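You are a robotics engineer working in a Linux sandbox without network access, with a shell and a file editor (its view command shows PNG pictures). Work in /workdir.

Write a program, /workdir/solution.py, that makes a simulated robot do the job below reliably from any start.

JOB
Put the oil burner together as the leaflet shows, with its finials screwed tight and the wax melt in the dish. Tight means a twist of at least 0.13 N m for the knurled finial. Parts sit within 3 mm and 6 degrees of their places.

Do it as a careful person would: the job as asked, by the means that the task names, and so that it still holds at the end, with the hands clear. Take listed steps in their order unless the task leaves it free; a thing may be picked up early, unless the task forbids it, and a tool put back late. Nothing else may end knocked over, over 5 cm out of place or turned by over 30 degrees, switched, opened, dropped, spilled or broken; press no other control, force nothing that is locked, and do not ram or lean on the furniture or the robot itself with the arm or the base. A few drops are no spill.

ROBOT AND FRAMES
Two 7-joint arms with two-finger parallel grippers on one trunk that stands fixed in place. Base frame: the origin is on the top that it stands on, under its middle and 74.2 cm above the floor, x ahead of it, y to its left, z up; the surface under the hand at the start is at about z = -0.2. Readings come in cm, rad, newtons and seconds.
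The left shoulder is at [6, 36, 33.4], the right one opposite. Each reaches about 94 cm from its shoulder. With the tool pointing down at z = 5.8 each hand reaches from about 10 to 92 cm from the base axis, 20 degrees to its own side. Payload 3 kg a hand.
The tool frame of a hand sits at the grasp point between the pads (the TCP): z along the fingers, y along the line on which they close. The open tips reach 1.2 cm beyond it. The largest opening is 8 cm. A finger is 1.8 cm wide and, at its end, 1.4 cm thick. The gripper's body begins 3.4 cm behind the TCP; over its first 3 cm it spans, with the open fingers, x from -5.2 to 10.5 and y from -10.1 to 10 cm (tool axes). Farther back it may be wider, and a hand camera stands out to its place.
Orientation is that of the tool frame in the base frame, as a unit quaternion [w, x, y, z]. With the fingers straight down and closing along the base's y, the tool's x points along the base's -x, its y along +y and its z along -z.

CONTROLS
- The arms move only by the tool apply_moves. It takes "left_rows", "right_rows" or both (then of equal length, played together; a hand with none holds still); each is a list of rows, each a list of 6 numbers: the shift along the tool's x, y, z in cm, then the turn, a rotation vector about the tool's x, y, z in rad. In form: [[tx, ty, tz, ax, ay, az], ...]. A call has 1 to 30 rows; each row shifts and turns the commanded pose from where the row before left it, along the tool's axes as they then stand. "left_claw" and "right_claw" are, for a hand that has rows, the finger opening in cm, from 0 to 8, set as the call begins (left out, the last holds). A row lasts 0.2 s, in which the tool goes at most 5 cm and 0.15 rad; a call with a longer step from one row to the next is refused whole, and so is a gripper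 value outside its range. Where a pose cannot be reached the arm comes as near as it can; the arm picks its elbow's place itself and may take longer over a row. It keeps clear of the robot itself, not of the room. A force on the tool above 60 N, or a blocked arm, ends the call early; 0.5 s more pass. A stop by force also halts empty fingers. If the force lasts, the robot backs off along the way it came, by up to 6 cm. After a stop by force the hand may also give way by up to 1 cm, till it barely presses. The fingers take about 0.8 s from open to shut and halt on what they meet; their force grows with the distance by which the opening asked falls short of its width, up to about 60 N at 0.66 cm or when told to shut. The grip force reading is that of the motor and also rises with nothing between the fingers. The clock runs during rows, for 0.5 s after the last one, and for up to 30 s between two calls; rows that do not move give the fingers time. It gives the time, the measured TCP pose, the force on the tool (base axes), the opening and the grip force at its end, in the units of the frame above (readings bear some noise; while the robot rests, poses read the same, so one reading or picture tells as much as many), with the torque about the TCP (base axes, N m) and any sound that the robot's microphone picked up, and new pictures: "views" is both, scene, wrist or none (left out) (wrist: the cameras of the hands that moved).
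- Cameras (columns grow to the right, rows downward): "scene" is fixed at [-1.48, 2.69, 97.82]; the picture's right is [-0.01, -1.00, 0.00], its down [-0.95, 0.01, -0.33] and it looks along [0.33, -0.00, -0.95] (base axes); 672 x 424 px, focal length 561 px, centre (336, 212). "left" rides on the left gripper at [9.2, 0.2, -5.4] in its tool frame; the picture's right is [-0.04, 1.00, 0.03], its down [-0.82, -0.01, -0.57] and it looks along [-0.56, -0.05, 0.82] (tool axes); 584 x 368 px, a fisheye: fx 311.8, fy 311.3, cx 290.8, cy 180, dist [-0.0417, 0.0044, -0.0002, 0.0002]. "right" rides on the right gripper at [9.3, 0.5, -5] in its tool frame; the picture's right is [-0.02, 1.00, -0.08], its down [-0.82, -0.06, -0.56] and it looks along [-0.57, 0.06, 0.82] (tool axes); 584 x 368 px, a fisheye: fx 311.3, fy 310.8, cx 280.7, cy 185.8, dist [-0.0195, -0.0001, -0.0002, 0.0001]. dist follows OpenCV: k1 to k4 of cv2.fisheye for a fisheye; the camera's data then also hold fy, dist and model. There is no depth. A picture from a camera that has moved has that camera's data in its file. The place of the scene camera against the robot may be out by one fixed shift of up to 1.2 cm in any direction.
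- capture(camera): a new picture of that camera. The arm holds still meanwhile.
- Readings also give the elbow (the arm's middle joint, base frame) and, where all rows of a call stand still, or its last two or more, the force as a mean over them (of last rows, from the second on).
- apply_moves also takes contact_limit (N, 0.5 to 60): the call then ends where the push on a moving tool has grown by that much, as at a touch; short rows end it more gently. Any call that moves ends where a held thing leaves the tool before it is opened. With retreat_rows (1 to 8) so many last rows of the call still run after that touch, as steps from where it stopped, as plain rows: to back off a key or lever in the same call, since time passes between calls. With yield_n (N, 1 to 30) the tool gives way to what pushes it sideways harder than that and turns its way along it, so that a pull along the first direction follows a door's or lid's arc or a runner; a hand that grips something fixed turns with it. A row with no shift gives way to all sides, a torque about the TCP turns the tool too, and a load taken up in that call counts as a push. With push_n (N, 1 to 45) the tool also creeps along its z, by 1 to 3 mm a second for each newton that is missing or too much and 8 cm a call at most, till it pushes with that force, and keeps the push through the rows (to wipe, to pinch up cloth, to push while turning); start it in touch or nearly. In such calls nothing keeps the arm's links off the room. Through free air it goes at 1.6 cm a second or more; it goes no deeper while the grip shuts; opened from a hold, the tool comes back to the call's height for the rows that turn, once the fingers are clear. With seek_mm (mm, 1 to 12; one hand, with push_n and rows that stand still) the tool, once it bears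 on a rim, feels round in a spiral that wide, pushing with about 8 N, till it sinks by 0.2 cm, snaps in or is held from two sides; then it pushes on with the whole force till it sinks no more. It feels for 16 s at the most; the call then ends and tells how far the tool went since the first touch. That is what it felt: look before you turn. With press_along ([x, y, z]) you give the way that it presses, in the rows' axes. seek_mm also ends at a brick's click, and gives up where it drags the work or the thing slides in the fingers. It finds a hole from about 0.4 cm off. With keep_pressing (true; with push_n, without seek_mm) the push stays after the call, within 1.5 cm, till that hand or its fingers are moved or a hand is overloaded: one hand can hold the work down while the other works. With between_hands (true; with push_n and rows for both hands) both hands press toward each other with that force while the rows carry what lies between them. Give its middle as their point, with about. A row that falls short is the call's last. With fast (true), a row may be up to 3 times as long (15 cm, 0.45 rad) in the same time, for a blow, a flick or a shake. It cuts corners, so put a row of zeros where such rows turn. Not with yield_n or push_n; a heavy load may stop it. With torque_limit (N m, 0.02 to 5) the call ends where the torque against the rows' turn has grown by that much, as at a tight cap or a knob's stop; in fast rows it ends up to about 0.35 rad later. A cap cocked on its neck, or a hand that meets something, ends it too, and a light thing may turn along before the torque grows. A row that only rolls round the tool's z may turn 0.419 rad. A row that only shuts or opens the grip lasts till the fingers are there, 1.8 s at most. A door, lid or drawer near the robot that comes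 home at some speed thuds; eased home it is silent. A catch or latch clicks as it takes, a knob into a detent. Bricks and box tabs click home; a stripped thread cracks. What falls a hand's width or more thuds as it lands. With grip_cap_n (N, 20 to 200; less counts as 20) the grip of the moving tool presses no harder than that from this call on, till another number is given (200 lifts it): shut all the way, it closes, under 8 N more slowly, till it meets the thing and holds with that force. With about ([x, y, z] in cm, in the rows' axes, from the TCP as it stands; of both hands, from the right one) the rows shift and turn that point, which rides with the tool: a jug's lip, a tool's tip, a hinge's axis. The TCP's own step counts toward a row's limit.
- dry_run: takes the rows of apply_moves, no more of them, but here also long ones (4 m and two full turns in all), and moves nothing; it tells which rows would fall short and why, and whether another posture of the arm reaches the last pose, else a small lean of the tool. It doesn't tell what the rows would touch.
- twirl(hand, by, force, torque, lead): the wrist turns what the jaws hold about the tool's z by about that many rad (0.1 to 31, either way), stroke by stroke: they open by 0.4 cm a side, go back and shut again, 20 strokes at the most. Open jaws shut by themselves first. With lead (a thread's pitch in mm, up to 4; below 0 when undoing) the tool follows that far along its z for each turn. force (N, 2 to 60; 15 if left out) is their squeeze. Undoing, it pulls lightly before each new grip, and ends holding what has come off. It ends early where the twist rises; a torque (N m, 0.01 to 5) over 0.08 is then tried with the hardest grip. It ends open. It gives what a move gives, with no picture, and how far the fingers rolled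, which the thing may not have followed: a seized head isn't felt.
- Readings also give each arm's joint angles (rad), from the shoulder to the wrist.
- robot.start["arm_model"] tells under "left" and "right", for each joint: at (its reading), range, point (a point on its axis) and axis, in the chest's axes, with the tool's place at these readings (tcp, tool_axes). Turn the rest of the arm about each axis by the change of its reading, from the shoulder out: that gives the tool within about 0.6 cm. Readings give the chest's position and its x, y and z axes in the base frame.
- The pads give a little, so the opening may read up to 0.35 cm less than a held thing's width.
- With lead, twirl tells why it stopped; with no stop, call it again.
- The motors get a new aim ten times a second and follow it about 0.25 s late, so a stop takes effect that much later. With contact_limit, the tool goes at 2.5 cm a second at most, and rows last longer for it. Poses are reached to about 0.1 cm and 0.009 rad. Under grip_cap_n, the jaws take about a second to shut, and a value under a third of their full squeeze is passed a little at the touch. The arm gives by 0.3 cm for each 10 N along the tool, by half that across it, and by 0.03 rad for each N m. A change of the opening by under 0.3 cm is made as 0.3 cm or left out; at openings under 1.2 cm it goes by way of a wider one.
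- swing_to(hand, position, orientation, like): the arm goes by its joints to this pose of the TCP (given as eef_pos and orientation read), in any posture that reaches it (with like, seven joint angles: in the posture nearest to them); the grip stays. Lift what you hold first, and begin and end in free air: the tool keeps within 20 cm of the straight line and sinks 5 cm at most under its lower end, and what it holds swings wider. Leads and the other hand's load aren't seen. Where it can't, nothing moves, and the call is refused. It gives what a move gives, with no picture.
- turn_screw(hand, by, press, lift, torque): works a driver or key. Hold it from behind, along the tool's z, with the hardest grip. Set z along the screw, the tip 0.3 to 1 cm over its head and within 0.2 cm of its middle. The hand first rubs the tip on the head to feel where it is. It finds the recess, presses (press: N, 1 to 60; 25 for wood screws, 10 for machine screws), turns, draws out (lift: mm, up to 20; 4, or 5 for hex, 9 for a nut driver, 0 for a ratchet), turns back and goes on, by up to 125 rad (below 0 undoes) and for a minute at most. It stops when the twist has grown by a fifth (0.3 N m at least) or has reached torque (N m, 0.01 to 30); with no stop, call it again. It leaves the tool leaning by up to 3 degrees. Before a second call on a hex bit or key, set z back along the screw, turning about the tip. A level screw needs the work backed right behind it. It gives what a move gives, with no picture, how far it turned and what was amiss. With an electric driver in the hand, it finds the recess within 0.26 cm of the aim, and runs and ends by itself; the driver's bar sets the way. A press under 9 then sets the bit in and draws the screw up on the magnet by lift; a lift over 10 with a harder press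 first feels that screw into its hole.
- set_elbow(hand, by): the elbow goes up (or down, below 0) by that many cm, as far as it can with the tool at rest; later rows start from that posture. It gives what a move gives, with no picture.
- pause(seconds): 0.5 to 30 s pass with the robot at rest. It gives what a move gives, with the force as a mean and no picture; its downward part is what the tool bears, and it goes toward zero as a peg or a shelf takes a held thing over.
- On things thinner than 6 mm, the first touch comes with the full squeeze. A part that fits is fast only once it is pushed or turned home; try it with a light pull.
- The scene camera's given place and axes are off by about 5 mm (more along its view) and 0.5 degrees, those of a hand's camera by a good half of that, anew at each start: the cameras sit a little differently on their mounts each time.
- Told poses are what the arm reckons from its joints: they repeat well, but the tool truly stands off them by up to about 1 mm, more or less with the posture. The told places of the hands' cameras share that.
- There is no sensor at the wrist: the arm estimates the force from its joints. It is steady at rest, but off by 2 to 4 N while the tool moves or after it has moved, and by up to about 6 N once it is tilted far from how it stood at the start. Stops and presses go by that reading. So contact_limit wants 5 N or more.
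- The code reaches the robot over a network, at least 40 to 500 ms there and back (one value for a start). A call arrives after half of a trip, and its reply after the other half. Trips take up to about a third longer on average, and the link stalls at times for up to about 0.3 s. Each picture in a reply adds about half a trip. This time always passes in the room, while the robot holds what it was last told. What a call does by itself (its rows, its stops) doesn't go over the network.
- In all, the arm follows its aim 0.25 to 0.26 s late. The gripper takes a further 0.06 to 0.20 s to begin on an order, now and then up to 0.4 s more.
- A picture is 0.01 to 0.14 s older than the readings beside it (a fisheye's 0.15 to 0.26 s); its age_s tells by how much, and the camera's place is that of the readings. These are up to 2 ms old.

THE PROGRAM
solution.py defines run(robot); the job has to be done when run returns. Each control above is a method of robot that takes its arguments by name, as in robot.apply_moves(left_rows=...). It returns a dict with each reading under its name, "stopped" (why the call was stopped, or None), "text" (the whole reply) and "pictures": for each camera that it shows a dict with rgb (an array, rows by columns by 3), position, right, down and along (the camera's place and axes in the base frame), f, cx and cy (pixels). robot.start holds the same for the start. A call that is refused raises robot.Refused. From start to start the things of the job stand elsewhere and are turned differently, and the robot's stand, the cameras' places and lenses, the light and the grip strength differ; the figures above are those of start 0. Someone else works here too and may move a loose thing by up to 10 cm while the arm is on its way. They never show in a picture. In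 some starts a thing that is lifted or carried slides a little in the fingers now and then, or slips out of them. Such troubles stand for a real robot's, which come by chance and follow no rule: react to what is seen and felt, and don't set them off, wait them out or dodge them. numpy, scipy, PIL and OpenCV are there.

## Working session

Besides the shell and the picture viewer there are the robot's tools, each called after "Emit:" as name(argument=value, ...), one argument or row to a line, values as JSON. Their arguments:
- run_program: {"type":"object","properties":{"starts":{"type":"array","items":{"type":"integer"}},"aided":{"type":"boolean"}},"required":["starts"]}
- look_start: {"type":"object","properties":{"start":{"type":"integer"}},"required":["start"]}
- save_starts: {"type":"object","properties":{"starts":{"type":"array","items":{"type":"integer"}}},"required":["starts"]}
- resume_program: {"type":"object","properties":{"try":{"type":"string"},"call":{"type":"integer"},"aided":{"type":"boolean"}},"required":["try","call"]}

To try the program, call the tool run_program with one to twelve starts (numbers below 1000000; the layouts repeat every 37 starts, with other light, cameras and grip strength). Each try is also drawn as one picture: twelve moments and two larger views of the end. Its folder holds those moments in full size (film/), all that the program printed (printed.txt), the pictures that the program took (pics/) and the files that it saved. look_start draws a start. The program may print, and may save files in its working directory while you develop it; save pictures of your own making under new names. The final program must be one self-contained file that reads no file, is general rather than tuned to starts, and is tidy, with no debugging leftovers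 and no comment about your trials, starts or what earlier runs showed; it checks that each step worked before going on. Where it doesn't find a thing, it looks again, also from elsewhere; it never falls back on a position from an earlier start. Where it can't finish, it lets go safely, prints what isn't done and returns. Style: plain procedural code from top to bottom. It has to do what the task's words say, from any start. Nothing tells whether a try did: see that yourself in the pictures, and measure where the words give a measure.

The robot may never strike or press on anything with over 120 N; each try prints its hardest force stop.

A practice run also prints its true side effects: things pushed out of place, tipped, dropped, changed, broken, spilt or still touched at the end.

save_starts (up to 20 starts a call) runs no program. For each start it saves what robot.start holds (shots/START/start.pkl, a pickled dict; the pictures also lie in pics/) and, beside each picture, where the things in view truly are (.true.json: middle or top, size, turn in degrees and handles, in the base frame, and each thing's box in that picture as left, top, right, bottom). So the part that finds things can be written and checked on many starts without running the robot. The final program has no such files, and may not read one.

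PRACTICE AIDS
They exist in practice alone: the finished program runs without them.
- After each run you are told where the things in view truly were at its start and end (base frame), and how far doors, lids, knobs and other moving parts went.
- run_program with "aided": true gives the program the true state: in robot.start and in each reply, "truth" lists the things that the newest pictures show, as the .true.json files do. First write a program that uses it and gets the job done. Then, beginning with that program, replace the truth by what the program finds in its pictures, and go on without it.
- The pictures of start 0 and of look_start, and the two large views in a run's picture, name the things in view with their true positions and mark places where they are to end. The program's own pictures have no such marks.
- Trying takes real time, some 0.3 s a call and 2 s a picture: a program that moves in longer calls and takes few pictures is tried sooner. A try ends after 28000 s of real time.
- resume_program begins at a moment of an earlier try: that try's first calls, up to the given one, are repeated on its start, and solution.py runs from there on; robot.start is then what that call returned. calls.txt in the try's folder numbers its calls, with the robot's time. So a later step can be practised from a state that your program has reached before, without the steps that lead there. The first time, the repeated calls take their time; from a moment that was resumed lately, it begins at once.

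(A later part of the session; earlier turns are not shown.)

View /workdir/v/a.png

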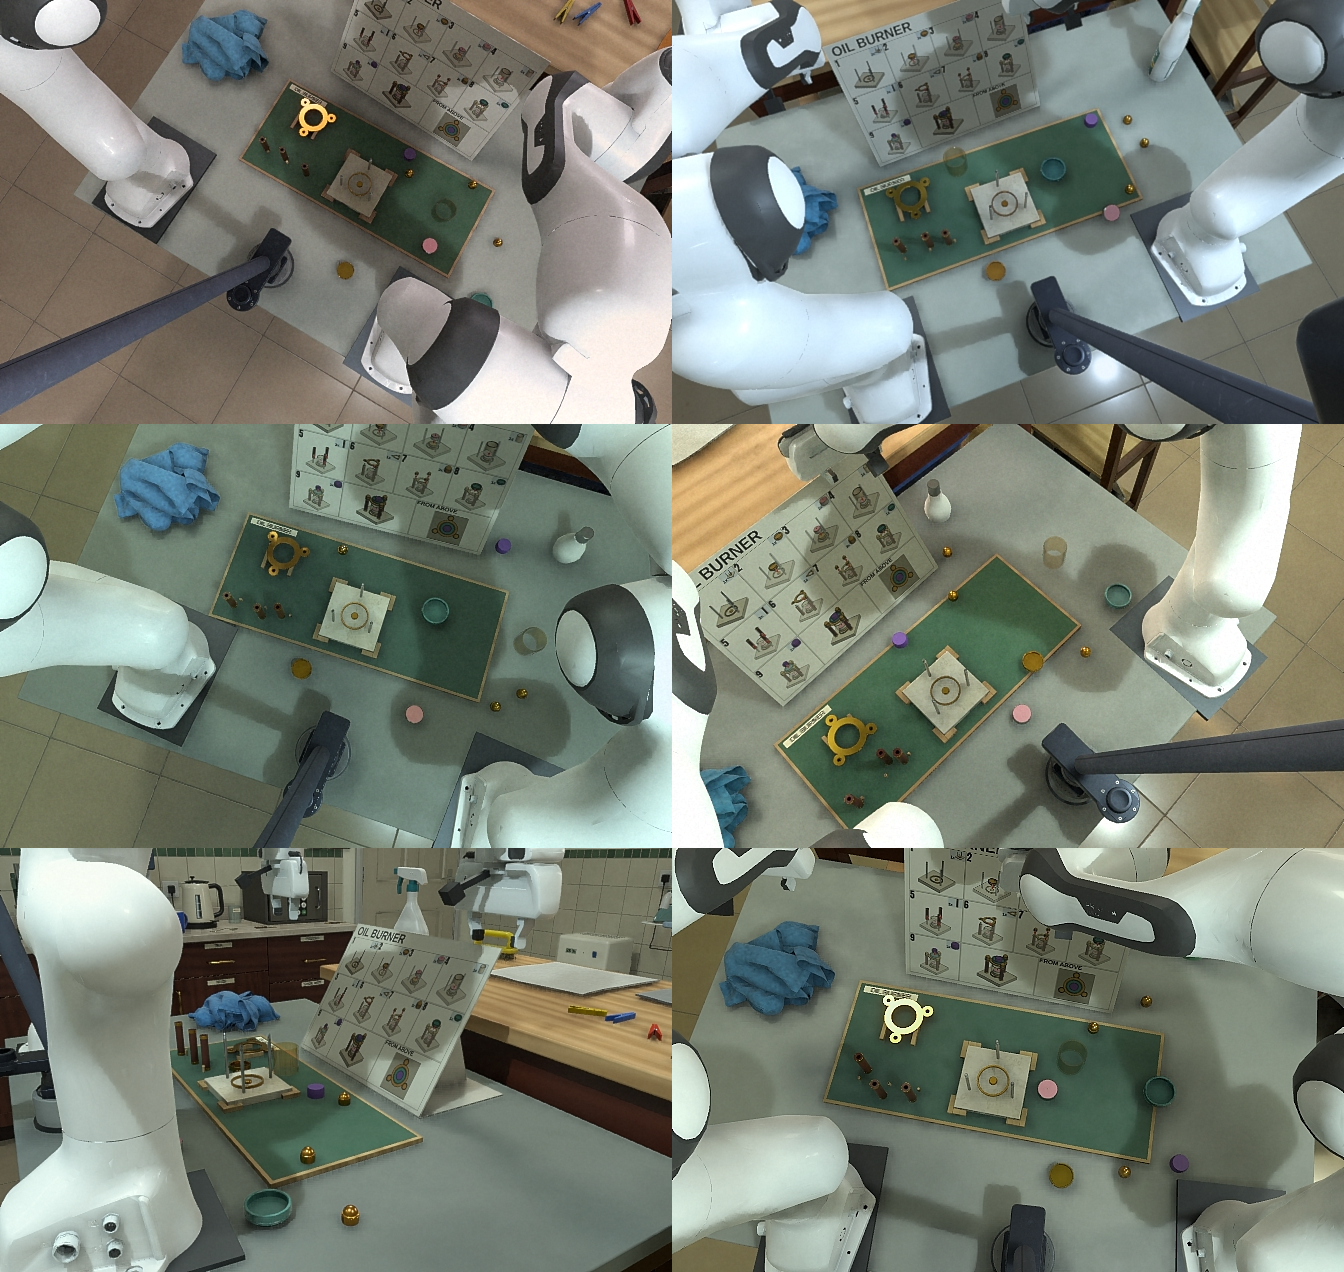

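```bash
cd /workdir; cat > dev/lib0.py <<'E'
import numpy as np, cv2, pickle, time
from scipy.spatial.transform import Rotation as Rot
S = {}
def rot(q): return Rot.from_quat([q[1],q[2],q[3],q[0]]).as_matrix()
def quat(R):
    q=Rot.from_matrix(R).as_quat(); return [float(q[3]),float(q[0]),float(q[1]),float(q[2])]
DOWN=np.diag([-1.,1,-1])
def down(yaw=0., pitch=0., roll=0.):
    return Rot.from_euler('z',yaw,degrees=True).as_matrix()@DOWN@Rot.from_euler('y',pitch,degrees=True).as_matrix()@Rot.from_euler('x',roll,degrees=True).as_matrix()
def note(r):
    for k,v in r.items():
        if k!='pictures': S[k]=v
    return r
def pose(h): return np.array(S[h+'_eef_pos'],float), rot(S[h+'_orientation'])
def rows_to(p,R,p1,R1,step=4.5,turn=0.14):
    rv=Rot.from_matrix(R.T@R1).as_rotvec()
    n=max(1,int(np.ceil(np.linalg.norm(p1-p)/step)),int(np.ceil(np.linalg.norm(rv)/turn)))
    out=[]
    for i in range(n):
        Ri=R@Rot.from_rotvec(rv*i/n).as_matrix()
        out.append([float(v) for v in np.r_[Ri.T@(p1-p)/n, rv/n]])
    return out
def go(robot,h,p1,R1=None,step=4.5,turn=0.14,claw=None,**kw):
    p,R=pose(h)
    if R1 is None: R1=R
    rows=rows_to(p,R,np.array(p1,float),R1,step,turn)
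    if claw is not None: kw[h+'_claw']=claw
    for i in range(0,len(rows),30):
        r=note(robot.apply_moves(**{h+'_rows':rows[i:i+30]},**kw))
        if r['stopped']: print('stopped',r['stopped']); break
    return r
def look_from(robot,h,target,dist,yaw,pitch):
    R=down(yaw,pitch)
    cam=np.array([9.25,0.3,-5.2]); al=np.array([-0.565,0,0.825])
    p=np.array(target,float)-R@(cam+al*dist)
    r=go(robot,h,p,R)
    print(h,'want',p.round(2),'got',S[h+'_eef_pos'],S[h+'_joint angles'],S['clock'])
    return note(robot.capture(camera=h))
def find(r,name): return [t for t in r['truth'] if name in t['name']]
E
cat > dev/e1.py <<'E'
def run(robot):
    r=note(robot.start)
    print(r.keys()); print(r['truth'])
    print([a for a in dir(robot) if not a.startswith('_')])
    r=go(robot,'right',[40,-30,35],down(0))
    print(r['text'])
    h='left'
    go(robot,h,[38,20,35],down(0))
    for y in (20,9,-2):
        for (x,z) in ((61,19),(55,9)):
            r=look_from(robot,h,[x,y,z],19,0,-20)
    print(r['text']); print(r.keys())
    go(robot,h,[33,10,22],down(0))
    for t in ([29,5,4],[36.6,24.3,1.8],[24.5,23,5],[40.2,13.8,3.3]):
        r=look_from(robot,h,t,20,0,0)
        print([x for x in r['truth'] if 'base' in x['name'] or 'board' in x['name']])
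E
cat dev/lib0.py dev/e1.py > solution.py
```

```text
(no output)
```

Emit:
run_program(
  starts=[0],
  aided=true,
)

```text
start 0: the program ran to its end; ended at 21 s after 23 calls; force stops 0; side effects: none; picture: runs/003_start0/film.png
truly, at the start (base frame, cm): candle cup middle [25.7, -12.8, 1.5], turned -102.0 degrees; pink tea light middle [12.2, -11.7, 0.6], turned 45.0 degrees; glass wind shield middle [40.2, 13.8, 3.3], turned 165.0 degrees; brass dish ring middle [36.6, 24.3, 1.8], turned 89.0 degrees; wooden column middle [24.7, 17.7, 4.2], turned -57.0 degrees; wooden column middle [24.5, 23.3, 4.2], turned 152.0 degrees; wooden column middle [25.5, 26.8, 4.2], turned -128.0 degrees; ceramic dish middle [40.9, -31.4, 0.8], turned -69.0 degrees; lavender wax melt middle [27.0, -22.8, 1.5], turned -121.0 degrees; knurled finial middle [47.2, -14.4, 1.2], turned -7.0 degrees; knurled finial middle [40.8, -7.5, 1.7], turned -60.0 degrees; knurled finial middle [9.0, -21.7, 0.8], turned 62.0 degrees; oil burner leaflet middle [60.3, 9.4, 13.0], turned -88.0 degrees; clothes peg middle [86.8, -24.9, 11.3], turned 140.0 degrees; clothes peg jaw middle [87.5, -24.3, 11.3], turned to -0.0 degrees (shut 0.0, open 21.0); laundry detergent middle [61.0, -42.7, 14.1], turned 69.0 degrees
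truly, at the end (base frame, cm): candle cup middle [25.7, -12.8, 1.5], turned -102.0 degrees; pink tea light middle [12.2, -11.7, 0.6], turned 45.0 degrees; glass wind shield middle [40.2, 13.8, 3.3], turned 165.0 degrees; brass dish ring middle [36.6, 24.3, 1.8], turned 89.0 degrees; wooden column middle [24.7, 17.7, 4.2], turned -57.0 degrees; wooden column middle [24.5, 23.3, 4.2], turned 152.0 degrees; wooden column middle [25.5, 26.8, 4.2], turned -128.0 degrees; ceramic dish middle [40.9, -31.4, 0.8], turned -69.0 degrees; lavender wax melt middle [27.0, -22.8, 1.5], turned -121.0 degrees; knurled finial middle [47.2, -14.4, 1.2], turned -7.0 degrees; knurled finial middle [40.8, -7.5, 1.7], turned -60.0 degrees; knurled finial middle [9.0, -21.7, 0.8], turned 62.0 degrees; green work board middle [32.6, 5.2, 0.9], turned -87.0 degrees; marble burner base middle [29.2, 5.0, 5.7], turned -87.0 degrees; oil burner leaflet middle [60.3, 9.4, 13.0], turned -88.0 degrees; wrapped toilet roll middle [28.6, -42.3, 4.8], turned -170.0 degrees
truly, parts that move: clothes peg jaw turns from 0 (shut) to 21 (open) degrees: -0 at the start, -0 to -0 on the way, -0 at the end
222]
right_elbow: [-6.41, -40.09, 63.41]
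right joints allow a turn about the tool's z of: [2.793, -4.712]
chest position: [0.01, 0.01, 33.42]
chest axes: [[1.0, -0.0001, 0.0], [0.0001, 1.0, 0.0], [0.0, 0.0, 1.0]]
left want [56.02 19.7  28.34] got [55.98, 19.57, 28.22] [0.04, -0.127, 0.29, 2.461, -0.148, 0.483, 0.449] 4.7
left want [50.02 19.7  18.34] got [50.02, 19.7, 18.39] [-0.047, -0.045, 0.356, 2.679, -0.524, 0.19, 0.808] 6.2
left want [56.02  8.7  28.34] got [56.07, 8.74, 28.32] [0.077, 0.01, 0.443, 2.285, -0.328, 0.576, 0.768] 7.8
left want [50.02  8.7  18.34] got [50.08, 8.68, 18.26] [0.117, 0.093, 0.408, 2.485, -0.693, 0.328, 1.15] 9.1
left want [56.02 -2.3  28.34] got [56.12, -2.29, 28.41] [0.208, 0.209, 0.497, 2.033, -0.497, 0.709, 1.03] 10.6
left want [50.02 -2.3  18.34] got [50.0, -2.33, 18.3] [0.302, 0.265, 0.426, 2.232, -0.744, 0.501, 1.332] 11.9
taken
dict_keys(['stopped', 'text', 'taken', 'truth', 'pictures'])
left want [26.95  4.7  15.3 ] got [26.94, 4.76, 15.32] [0.387, -0.183, 0.639, 2.791, 0.222, 0.518, 0.824] 15.0
[{'name': 'marble burner base', 'centre': [29.2, 5.0, 5.7], 'size': [11.9, 11.9, 10.0], 'yaw': -87.0, 'tilt': 0, 'foot_top_z': [0.6, 10.7]}, {'name': 'green work board', 'centre': [32.6, 5.2, 0.9], 'size': [59.3, 24.9, 2.2], 'yaw': -87.0, 'tilt': 0, 'foot_top_z': [-0.2, 2.0]}]
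left want [34.55 24.   13.1 ] got [34.52, 24.05, 13.12] [0.185, -0.272, 0.267, 3.009, 0.197, 0.401, 0.267] 16.7
[{'name': 'green work board', 'centre': [32.6, 5.2, 0.9], 'size': [59.3, 24.9, 2.2], 'yaw': -87.0, 'tilt': 0, 'foot_top_z': [-0.2, 2.0]}, {'name': 'marble burner base', 'centre': [29.2, 5.0, 5.7], 'size': [11.9, 11.9, 10.0], 'yaw': -87.0, 'tilt': 0, 'foot_top_z': [0.6, 10.7]}]
left want [22.45 22.7  16.3 ] got [28.89, 23.37, 14.54] [-0.452, -1.323, 1.408, 3.032, 1.381, 1.34, -0.342] 19.4
[{'name': 'marble burner base', 'centre': [29.2, 5.0, 5.7], 'size': [11.9, 11.9, 10.0], 'yaw': -87.0, 'tilt': 0, 'foot_top_z': [0.6, 10.7]}, {'name': 'green work board', 'centre': [32.6, 5.2, 0.9], 'size': [59.3, 24.9, 2.2], 'yaw': -87.0, 'tilt': 0, 'foot_top_z': [-0.2, 2.0]}]
left want [38.15 13.5  14.6 ] got [38.2, 13.55, 14.6] [-0.805, -1.091, 1.539, 2.634, 1.297, 1.171, -0.243] 20.9
[{'name': 'green work board', 'centre': [32.6, 5.2, 0.9], 'size': [59.3, 24.9, 2.2], 'yaw': -87.0, 'tilt': 0, 'foot_top_z': [-0.2, 2.0]}, {'name': 'marble burner base', 'centre': [29.2, 5.0, 5.7], 'size': [11.9, 11.9, 10.0], 'yaw': -87.0, 'tilt': 0, 'foot_top_z': [0.6, 10.7]}]
```

```bash
cd /workdir; ls runs/003_start0 runs/003_start0/pics; sed -n 3,32p runs/003_start0/printed.txt | cut -c1-400; head -5 runs/003_start0/calls.txt | cut -c1-300; python3 - <<'E'
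import cv2,glob,numpy as np
f=sorted(glob.glob('runs/003_start0/pics/*left.png'))
print(f)
ims=[cv2.imread(x)[::-1,::-1] for x in f[-10:]]
cv2.imwrite('v/a.png',np.vstack([np.hstack(ims[i:6:2]) for i in (0,1)]))
cv2.imwrite('v/b.png',cv2.resize(np.vstack([np.hstack(ims[6:8]),np.hstack(ims[8:10])]),None,fx=1.4,fy=1.4,interpolation=cv2.INTER_CUBIC))
E
```

```text
runs/003_start0:
calls.txt
film
film.png
pics
printed.txt
solution.py

runs/003_start0/pics:
000_left.json
000_left.png
000_right.json
000_right.png
000_scene.json
000_scene.png
004_left.json
004_left.png
007_left.json
007_left.png
009_left.json
009_left.png
011_left.json
011_left.png
013_left.json
013_left.png
016_left.json
016_left.png
019_left.json
019_left.png
021_left.json
021_left.png
024_left.json
024_left.png
026_left.json
026_left.png
['Refused', 'start']
clock: 2.0
left_eef_pos: [45.12, 26.97, 35.36]
left_orientation: [0.0, -0.001, 1.0, 0.0]
left_wrist_force: [-0.6, -0.8, 0.2]
left_moment: [0.04, -0.04, -0.03]
left_finger_gap: 8.01
left_finger_force: 0.2
left_joint angles: [0.115, -0.468, 0.101, 2.487, 0.051, 1.121, 0.185]
left_elbow: [-1.01, 36.01, 65.31]
right_eef_pos: [39.96, -30.02, 35.02]
right_orientation: [0.002, 0.0, 1.0, 0.002]
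right_wrist_force: [-1.3, 0.5, 0.6]
right_moment: [-0.1, -0.14, 0.11]
right_finger_gap: 8.01
right_finger_force: 0.0
right_joint angles: [0.267, -0.663, -0.084, 2.642, -0.052, 1.159, 0.222]
right_elbow: [-6.41, -40.09, 63.41]
right joints allow a turn about the tool's z of: [2.793, -4.712]
chest position: [0.01, 0.01, 33.42]
chest axes: [[1.0, -0.0001, 0.0], [0.0001, 1.0, 0.0], [0.0, 0.0, 1.0]]
left want [56.02 19.7  28.34] got [55.98, 19.57, 28.22] [0.04, -0.127, 0.29, 2.461, -0.148, 0.483, 0.449] 4.7
left want [50.02 19.7  18.34] got [50.02, 19.7, 18.39] [-0.047, -0.045, 0.356, 2.679, -0.524, 0.19, 0.808] 6.2
left want [56.02  8.7  28.34] got [56.07, 8.74, 28.32] [0.077, 0.01, 0.443, 2.285, -0.328, 0.576, 0.768] 7.8
left want [50.02  8.7  18.34] got [50.08, 8.68, 18.26] [0.117, 0.093, 0.408, 2.485, -0.693, 0.328, 1.15] 9.1
left want [56.02 -2.3  28.34] got [56.12, -2.29, 28.41] [0.208, 0.209, 0.497, 2.033, -0.497, 0.709, 1.03] 10.6
left want [50.02 -2.3  18.34] got [50.0, -2.33, 18.3] [0.302, 0.265, 0.426, 2.232, -0.744, 0.501, 1.332] 11.9
taken
dict_keys(['stopped', 'text', 'taken', 'truth', 'pictures'])
left want [26.95  4.7  15.3 ] got [26.94, 4.76, 15.32] [0.387, -0.183, 0.639, 2.791, 0.222, 0.518, 0.824] 15.0
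1 2.0 s apply_moves
2 3.1 s apply_moves
3 4.7 s apply_moves
4 4.8 s capture
5 6.2 s apply_moves
['runs/003_start0/pics/000_left.png', 'runs/003_start0/pics/004_left.png', 'runs/003_start0/pics/007_left.png', 'runs/003_start0/pics/009_left.png', 'runs/003_start0/pics/011_left.png', 'runs/003_start0/pics/013_left.png', 'runs/003_start0/pics/016_left.png', 'runs/003_start0/pics/019_left.png', 'runs/003_start0/pics/021_left.png', 'runs/003_start0/pics/024_left.png', 'runs/003_start0/pics/026_left.png']
```

View /workdir/v/a.png

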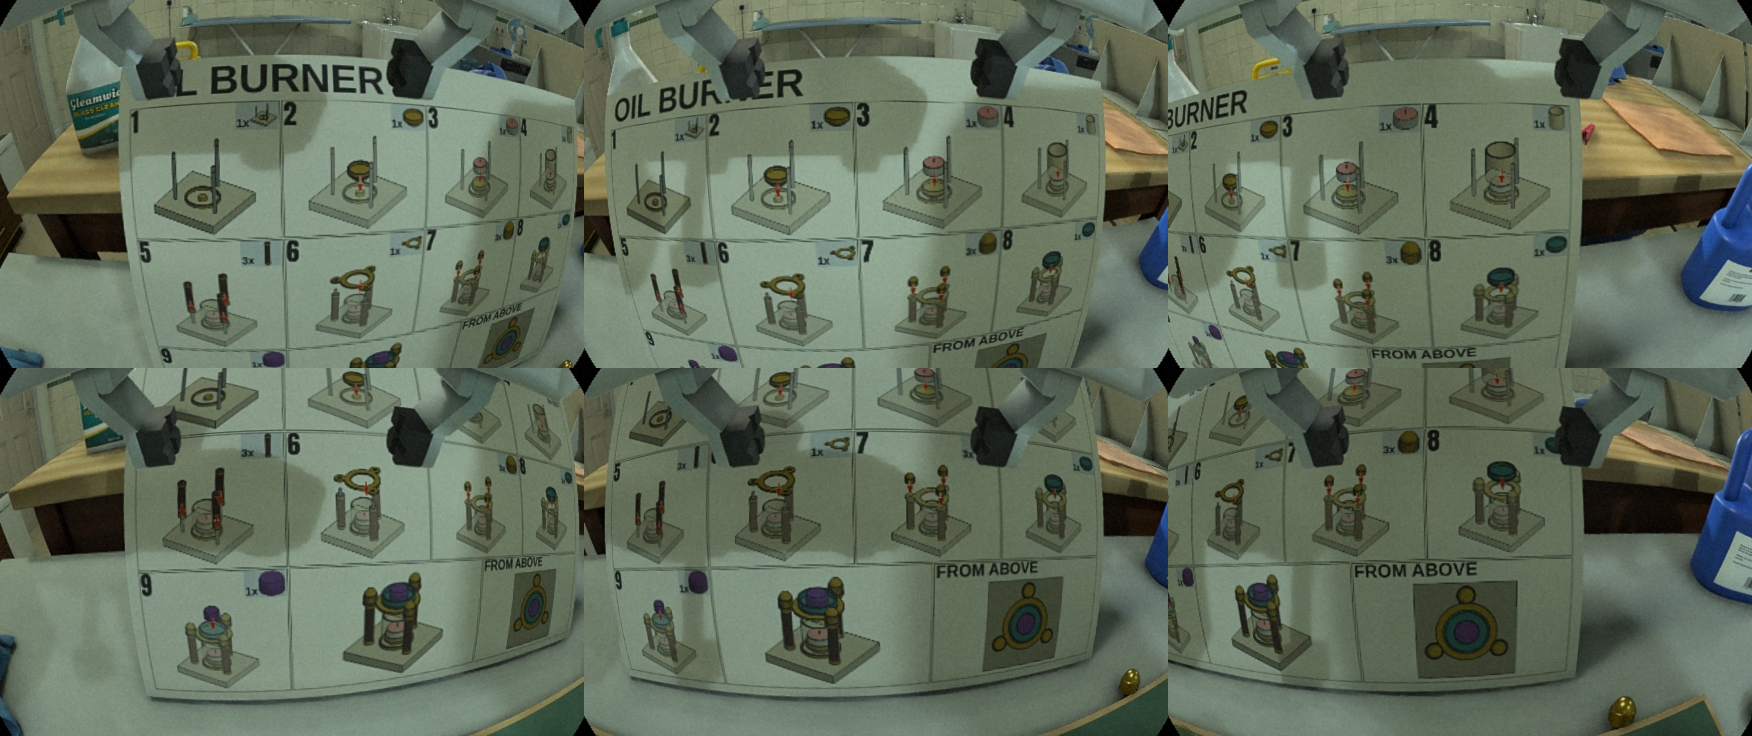

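View /workdir/v/b.png

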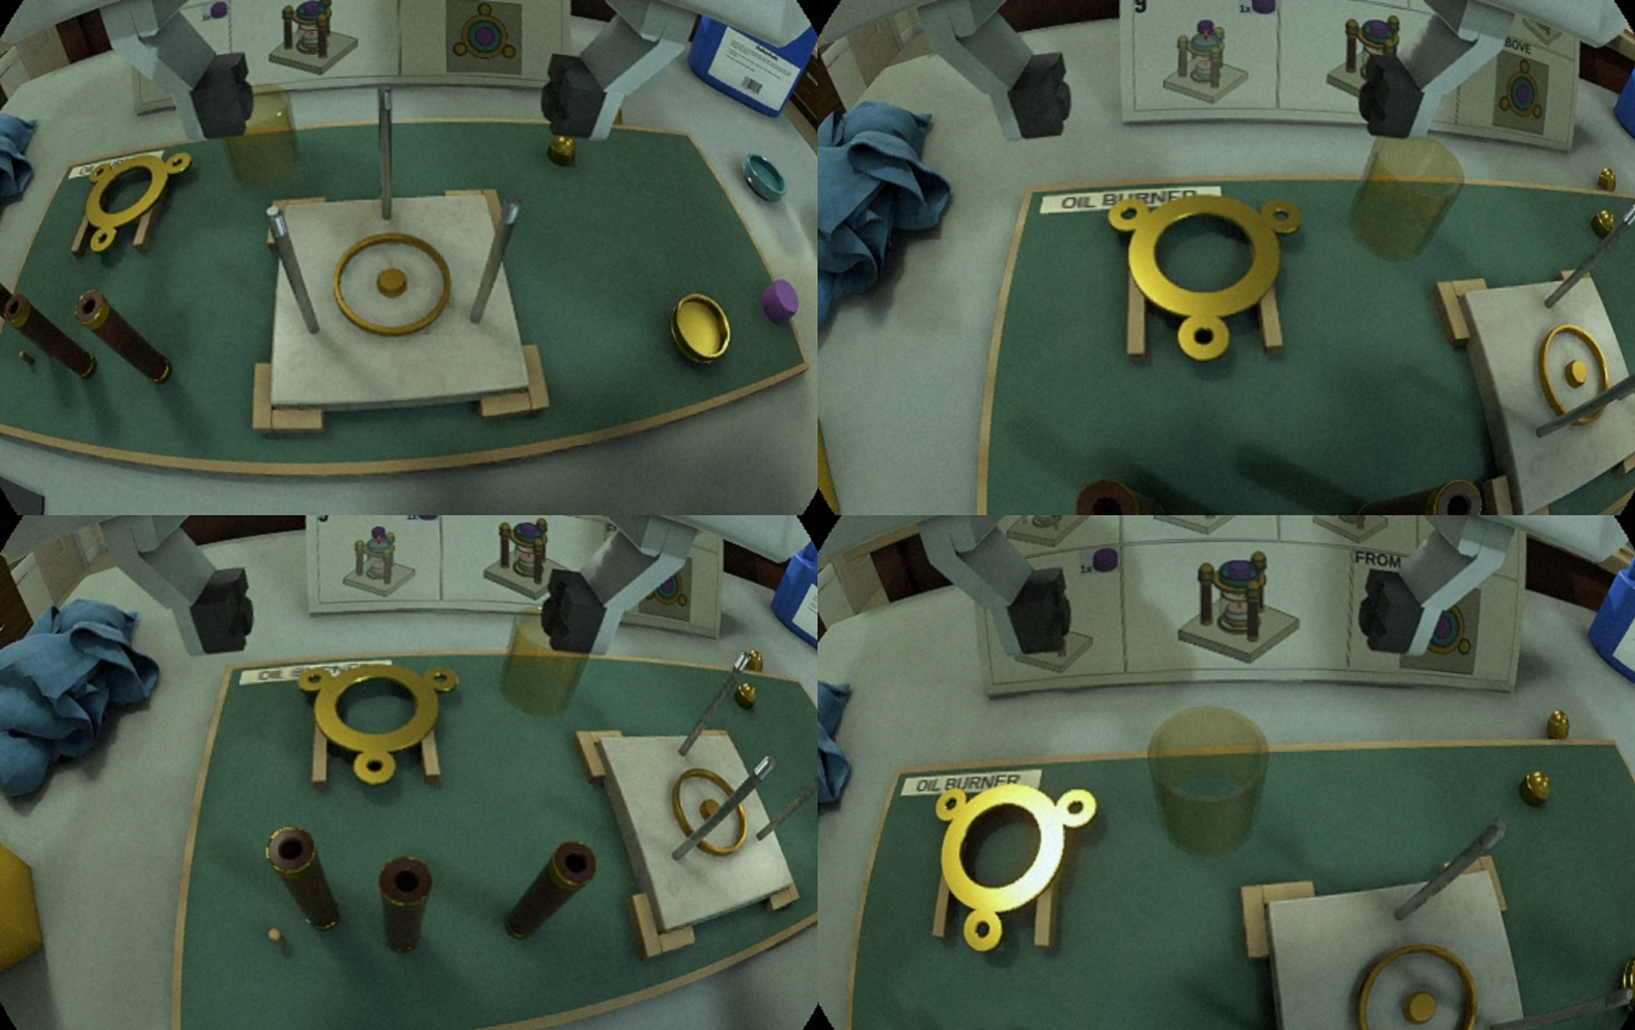

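```bash
cd /workdir; cat > dev/truth.py <<'E'
import json
def things(s):
    out=[];seen=set()
    for c in ['scene','left','right']:
        for x in json.load(open(f'/workdir/shots/{s}/pics/000_{c}.true.json'))['things']:
            k=(x['name'],tuple(x['centre']))
            if k not in seen: seen.add(k); out.append(x)
    return out
E
cd dev; python3 - <<'E'
from truth import things
for s in (0,37,1,38,2,39):
    print(s,[(x['name'].split()[-1],*x['centre'][:2]) for x in things(s) if x['centre'][0]<75])
import numpy as np,cv2
im=np.full((800,1400,3),255,np.uint8)
def px(p): return (int(700-p[1]*10),int(750-p[0]*10))
col={'cup':(0,160,200),'light':(200,150,255),'shield':(0,220,220),'ring':(0,100,200),'column':(20,50,100),'dish':(160,140,0),'melt':(200,0,150),'finial':(0,0,255),'base':(0,0,0),'leaflet':(150,150,150),'board':(0,150,0)}
names={}
for s in range(40):
    for x in things(s):
        n=x['name'].split()[-1]
        if n in col: cv2.circle(im,px(x['centre']),5,col[n],-1)
        elif x['centre'][0]<75:
            cv2.putText(im,n[:5],px(x['centre']),0,0.4,(0,0,0)); names[x['name']]=x.get('size')
for y in (36,-36): cv2.circle(im,px((6,y)),80,(0,0,0),1);cv2.circle(im,px((6,y)),270,(180,180,180),1)
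for i in range(-70,71,10): cv2.putText(im,str(i),px((-3,i)),0,0.4,(0,0,0))
for i in range(0,71,10): cv2.putText(im,str(i),px((i,69)),0,0.4,(0,0,0))
for i,(k,c) in enumerate(col.items()): cv2.putText(im,k,(100+i*100,20),0,0.6,c,2)
cv2.imwrite('../v/a.png',im);print(names)
E
cd ..; cat > dev/e2.py <<'E'
def run(robot):
    r=note(robot.start)
    r=go(robot,'right',[42,-15,30],down(0))
    h='left'
    go(robot,h,[38,25,35],down(-90))
    for yaw in (0,90,-90):
        go(robot,'right',[42,-15,30],down(yaw))
        look_from(robot,h,[42,-15,36],32,-90,-55)
    # palm seen from its finger side
    R=Rot.from_euler('x',90,degrees=True).as_matrix()@down(-90)
    go(robot,'right',[42,-8,36],R); print(S['right_eef_pos'],S['right_orientation'])
    look_from(robot,h,[42,-15,36],32,-90,-55)
    go(robot,'right',[42,-35,36],down(0))
    look_from(robot,h,[5,0,10],38,-140,-25)
    look_from(robot,h,[6,-30,5],50,-130,-25)
E
cat dev/lib0.py dev/e2.py > solution.py
```

```text
0 [('cup', 25.7, -12.8), ('light', 12.2, -11.7), ('shield', 40.2, 13.8), ('ring', 36.6, 24.3), ('column', 24.7, 17.7), ('column', 24.5, 23.3), ('column', 25.5, 26.8), ('dish', 40.9, -31.4), ('melt', 27.0, -22.8), ('finial', 47.2, -14.4), ('finial', 40.8, -7.5), ('finial', 9.0, -21.7), ('leaflet', 60.3, 9.4), ('detergent', 61.0, -42.7)]
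37 [('cup', 25.7, -12.8), ('light', 12.2, -11.7), ('shield', 40.2, 13.8), ('ring', 36.6, 24.3), ('column', 24.7, 17.7), ('column', 24.5, 23.2), ('column', 25.5, 26.8), ('dish', 40.9, -31.4), ('melt', 27.0, -22.9), ('finial', 47.2, -14.3), ('finial', 40.8, -7.5), ('detergent', 61.0, -42.7)]
1 [('cup', 8.1, -15.8), ('light', 23.3, -29.6), ('shield', 31.9, -28.2), ('ring', 34.9, 10.4), ('column', 23.2, 4.5), ('column', 23.8, 11.0), ('column', 23.4, 16.3), ('dish', 17.7, -46.5), ('melt', 40.1, -14.5), ('finial', 41.6, -31.2), ('finial', 36.1, -16.8), ('finial', 32.7, -43.2), ('bottle', 51.9, -51.3), ('leaflet', 57.7, -7.8)]
38 [('cup', 8.1, -15.8), ('light', 23.3, -29.6), ('shield', 31.9, -28.2), ('ring', 34.9, 10.4), ('column', 23.2, 4.5), ('column', 23.8, 11.0), ('column', 23.4, 16.3), ('dish', 17.7, -46.5), ('melt', 40.1, -14.5), ('finial', 41.6, -31.2), ('finial', 36.1, -16.8), ('finial', 32.7, -43.2), ('bottle', 51.9, -51.3), ('leaflet', 57.7, -7.8)]
2 [('cup', 14.2, 7.4), ('light', 17.6, -21.8), ('shield', 41.1, 7.3), ('ring', 36.3, 19.7), ('column', 24.2, 14.9), ('column', 25.0, 19.0), ('column', 26.1, 25.0), ('dish', 31.8, -13.4), ('melt', 40.7, -27.1), ('finial', 38.2, -36.1), ('finial', 31.0, -37.2), ('finial', 21.1, -28.3), ('t-shirt', 43.0, 47.0), ('leaflet', 58.4, 3.8)]
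39 [('cup', 14.2, 7.4), ('light', 17.6, -21.8), ('shield', 41.1, 7.3), ('ring', 36.3, 19.7), ('column', 24.2, 14.9), ('column', 25.0, 19.0), ('column', 26.1, 25.0), ('dish', 31.8, -13.4), ('melt', 40.7, -27.1), ('finial', 38.2, -36.1), ('finial', 31.0, -37.2), ('finial', 21.1, -28.3)]
{'laundry detergent': [16.5, 9.2, 28.6], 'sealed water bottle': [6.0, 6.0, 21.5], 'blue t-shirt': None, 'light bulb': [6.0, 6.0, 10.4], 'deodorant can': [4.8, 4.8, 16.6], 'hand soap dispenser': [7.8, 8.9, 17.8], 'spray bottle trigger': None, 'cleanser dispenser': [7.8, 8.9, 17.8], 'wrapped toilet roll': [10.8, 10.8, 10.0], 'wash powder box': [12.0, 7.0, 17.0], 'spray bottle': [11.1, 5.8, 27.0]}
```

View /workdir/v/a.png

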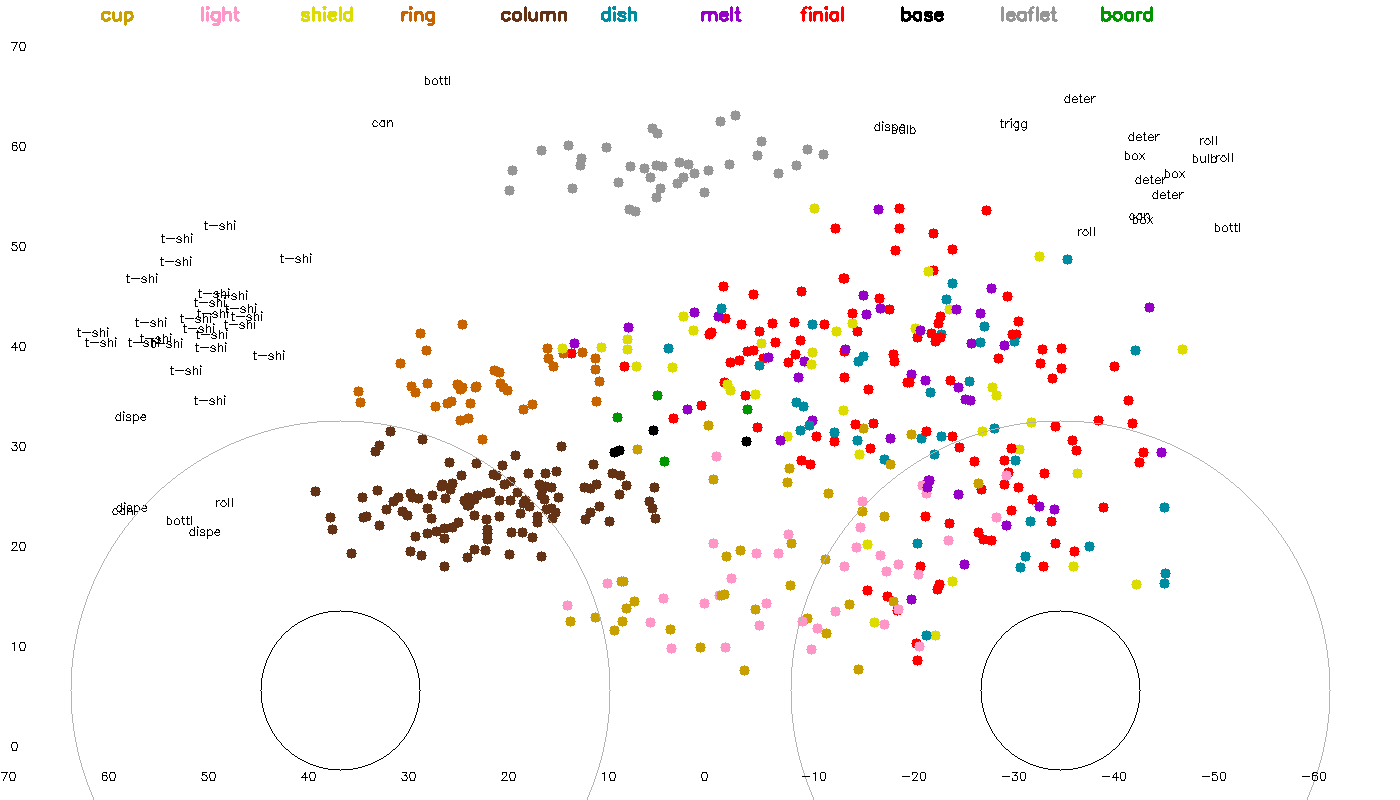

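Emit:
run_program(
  starts=[0],
)

```text
start 0: the program ran to its end; ended at 29 s after 19 calls; force stops 0; side effects: none; picture: runs/004_start0/film.png
truly, at the start (base frame, cm): candle cup middle [25.7, -12.8, 1.5], turned -102.0 degrees; pink tea light middle [12.2, -11.7, 0.6], turned 45.0 degrees; glass wind shield middle [40.2, 13.8, 3.3], turned 165.0 degrees; brass dish ring middle [36.6, 24.3, 1.8], turned 89.0 degrees; wooden column middle [24.7, 17.7, 4.2], turned -57.0 degrees; wooden column middle [24.5, 23.3, 4.2], turned 152.0 degrees; wooden column middle [25.5, 26.8, 4.2], turned -128.0 degrees; ceramic dish middle [40.9, -31.4, 0.8], turned -69.0 degrees; lavender wax melt middle [27.0, -22.8, 1.5], turned -121.0 degrees; knurled finial middle [47.2, -14.4, 1.2], turned -7.0 degrees; knurled finial middle [40.8, -7.5, 1.7], turned -60.0 degrees; knurled finial middle [9.0, -21.7, 0.8], turned 62.0 degrees; oil burner leaflet middle [60.3, 9.4, 13.0], turned -88.0 degrees; clothes peg middle [86.8, -24.9, 11.3], turned 140.0 degrees; clothes peg jaw middle [87.5, -24.3, 11.3], turned to -0.0 degrees (shut 0.0, open 21.0); laundry detergent middle [61.0, -42.7, 14.1], turned 69.0 degrees
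truly, at the end (base frame, cm): candle cup middle [25.7, -12.8, 1.5], turned -102.0 degrees; pink tea light middle [12.2, -11.7, 0.6], turned 45.0 degrees; glass wind shield middle [40.2, 13.8, 3.3], turned 165.0 degrees; brass dish ring middle [36.6, 24.3, 1.8], turned 89.0 degrees; wooden column middle [24.7, 17.7, 4.2], turned -57.0 degrees; wooden column middle [24.5, 23.3, 4.2], turned 152.0 degrees; wooden column middle [25.5, 26.8, 4.2], turned -128.0 degrees; ceramic dish middle [40.9, -31.4, 0.8], turned -69.0 degrees; lavender wax melt middle [27.0, -22.8, 1.5], turned -121.0 degrees; knurled finial middle [47.2, -14.4, 1.2], turned -7.0 degrees; knurled finial middle [40.8, -7.5, 1.7], turned -60.0 degrees; knurled finial middle [9.0, -21.7, 0.8], turned 62.0 degrees; marble burner base middle [29.2, 5.0, 5.7], turned -87.0 degrees; green work board middle [32.6, 5.2, 0.9], turned -87.0 degrees; laundry detergent middle [61.0, -42.7, 14.1], turned 69.0 degrees; wrapped toilet roll middle [28.6, -42.3, 4.8], turned -170.0 degrees
truly, parts that move: clothes peg jaw turns from 0 (shut) to 21 (open) degrees: -0 at the start, -0 to -0 on the way, -0 at the end
left want [41.7   7.43 40.93] got [41.64, 7.4, 40.87] [1.002, -0.578, -0.476, 2.592, 0.881, 0.728, -1.635] 7.3
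left want [41.7   7.43 40.93] got [41.73, 7.42, 40.96] [0.998, -0.578, -0.475, 2.59, 0.883, 0.728, -1.623] 11.2
left want [41.7   7.43 40.93] got [41.72, 7.43, 40.95] [0.998, -0.578, -0.475, 2.59, 0.883, 0.728, -1.623] 17.3
[42.0, -8.0, 36.02] [-0.497, 0.5, 0.499, 0.504]
left want [41.7   7.43 40.93] got [41.66, 7.42, 40.88] [0.998, -0.579, -0.475, 2.594, 0.885, 0.726, -1.627] 21.2
left want [21.76 14.45 28.54] got [21.79, 14.39, 28.43] [0.899, -0.89, -0.232, 2.962, 0.279, 1.119, -1.822] 27.1
left want [26.63 -4.95 29.64] got [26.62, -4.96, 29.6] [1.112, -0.269, -0.12, 2.51, 0.529, 0.841, -1.625] 28.9
```

```bash
cd /workdir; cat > dev/mont.py <<'E'
import cv2,glob,sys,numpy as np
def mont(ims,cols,out,scale=1.0):
    h=max(i.shape[0] for i in ims); w=max(i.shape[1] for i in ims)
    ims=[cv2.copyMakeBorder(np.ascontiguousarray(i),0,h-i.shape[0],0,w-i.shape[1],cv2.BORDER_CONSTANT) for i in ims]
    while len(ims)%cols: ims.append(np.zeros_like(ims[0]))
    m=np.vstack([np.hstack(ims[i:i+cols]) for i in range(0,len(ims),cols)])
    if scale!=1: m=cv2.resize(m,None,fx=scale,fy=scale,interpolation=cv2.INTER_CUBIC if scale>1 else cv2.INTER_AREA)
    cv2.imwrite(out,m)
if __name__=='__main__':
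    run,cols,scale=sys.argv[1],int(sys.argv[2]),float(sys.argv[3])
    d=sorted(glob.glob(f'/workdir/runs/{int(run):03d}_*'))[0]
    f=[x for x in sorted(glob.glob(d+'/pics/*.png'),key=lambda x:int(x.split('/')[-1].split('_')[0])) if '/000_' not in x]
    if len(sys.argv)>4:
        if ':' in sys.argv[4]: f=eval('f['+sys.argv[4]+']')
        else: f=[x for x in f if str(int(x.split('/')[-1].split('_')[0])) in sys.argv[4:]]
    ims=[]
    for x in f:
        im=cv2.imread(x)
        if 'scene' not in x: im=im[::-1,::-1].copy()
        cv2.putText(im,x.split('/')[-1][:-4],(20,im.shape[0]-8),0,0.5,(0,255,255),1); ims.append(im)
    mont(ims,cols,'/workdir/v/a.png',scale)
E
python3 dev/mont.py 4 2 1.2
```

```text
(no output)
```

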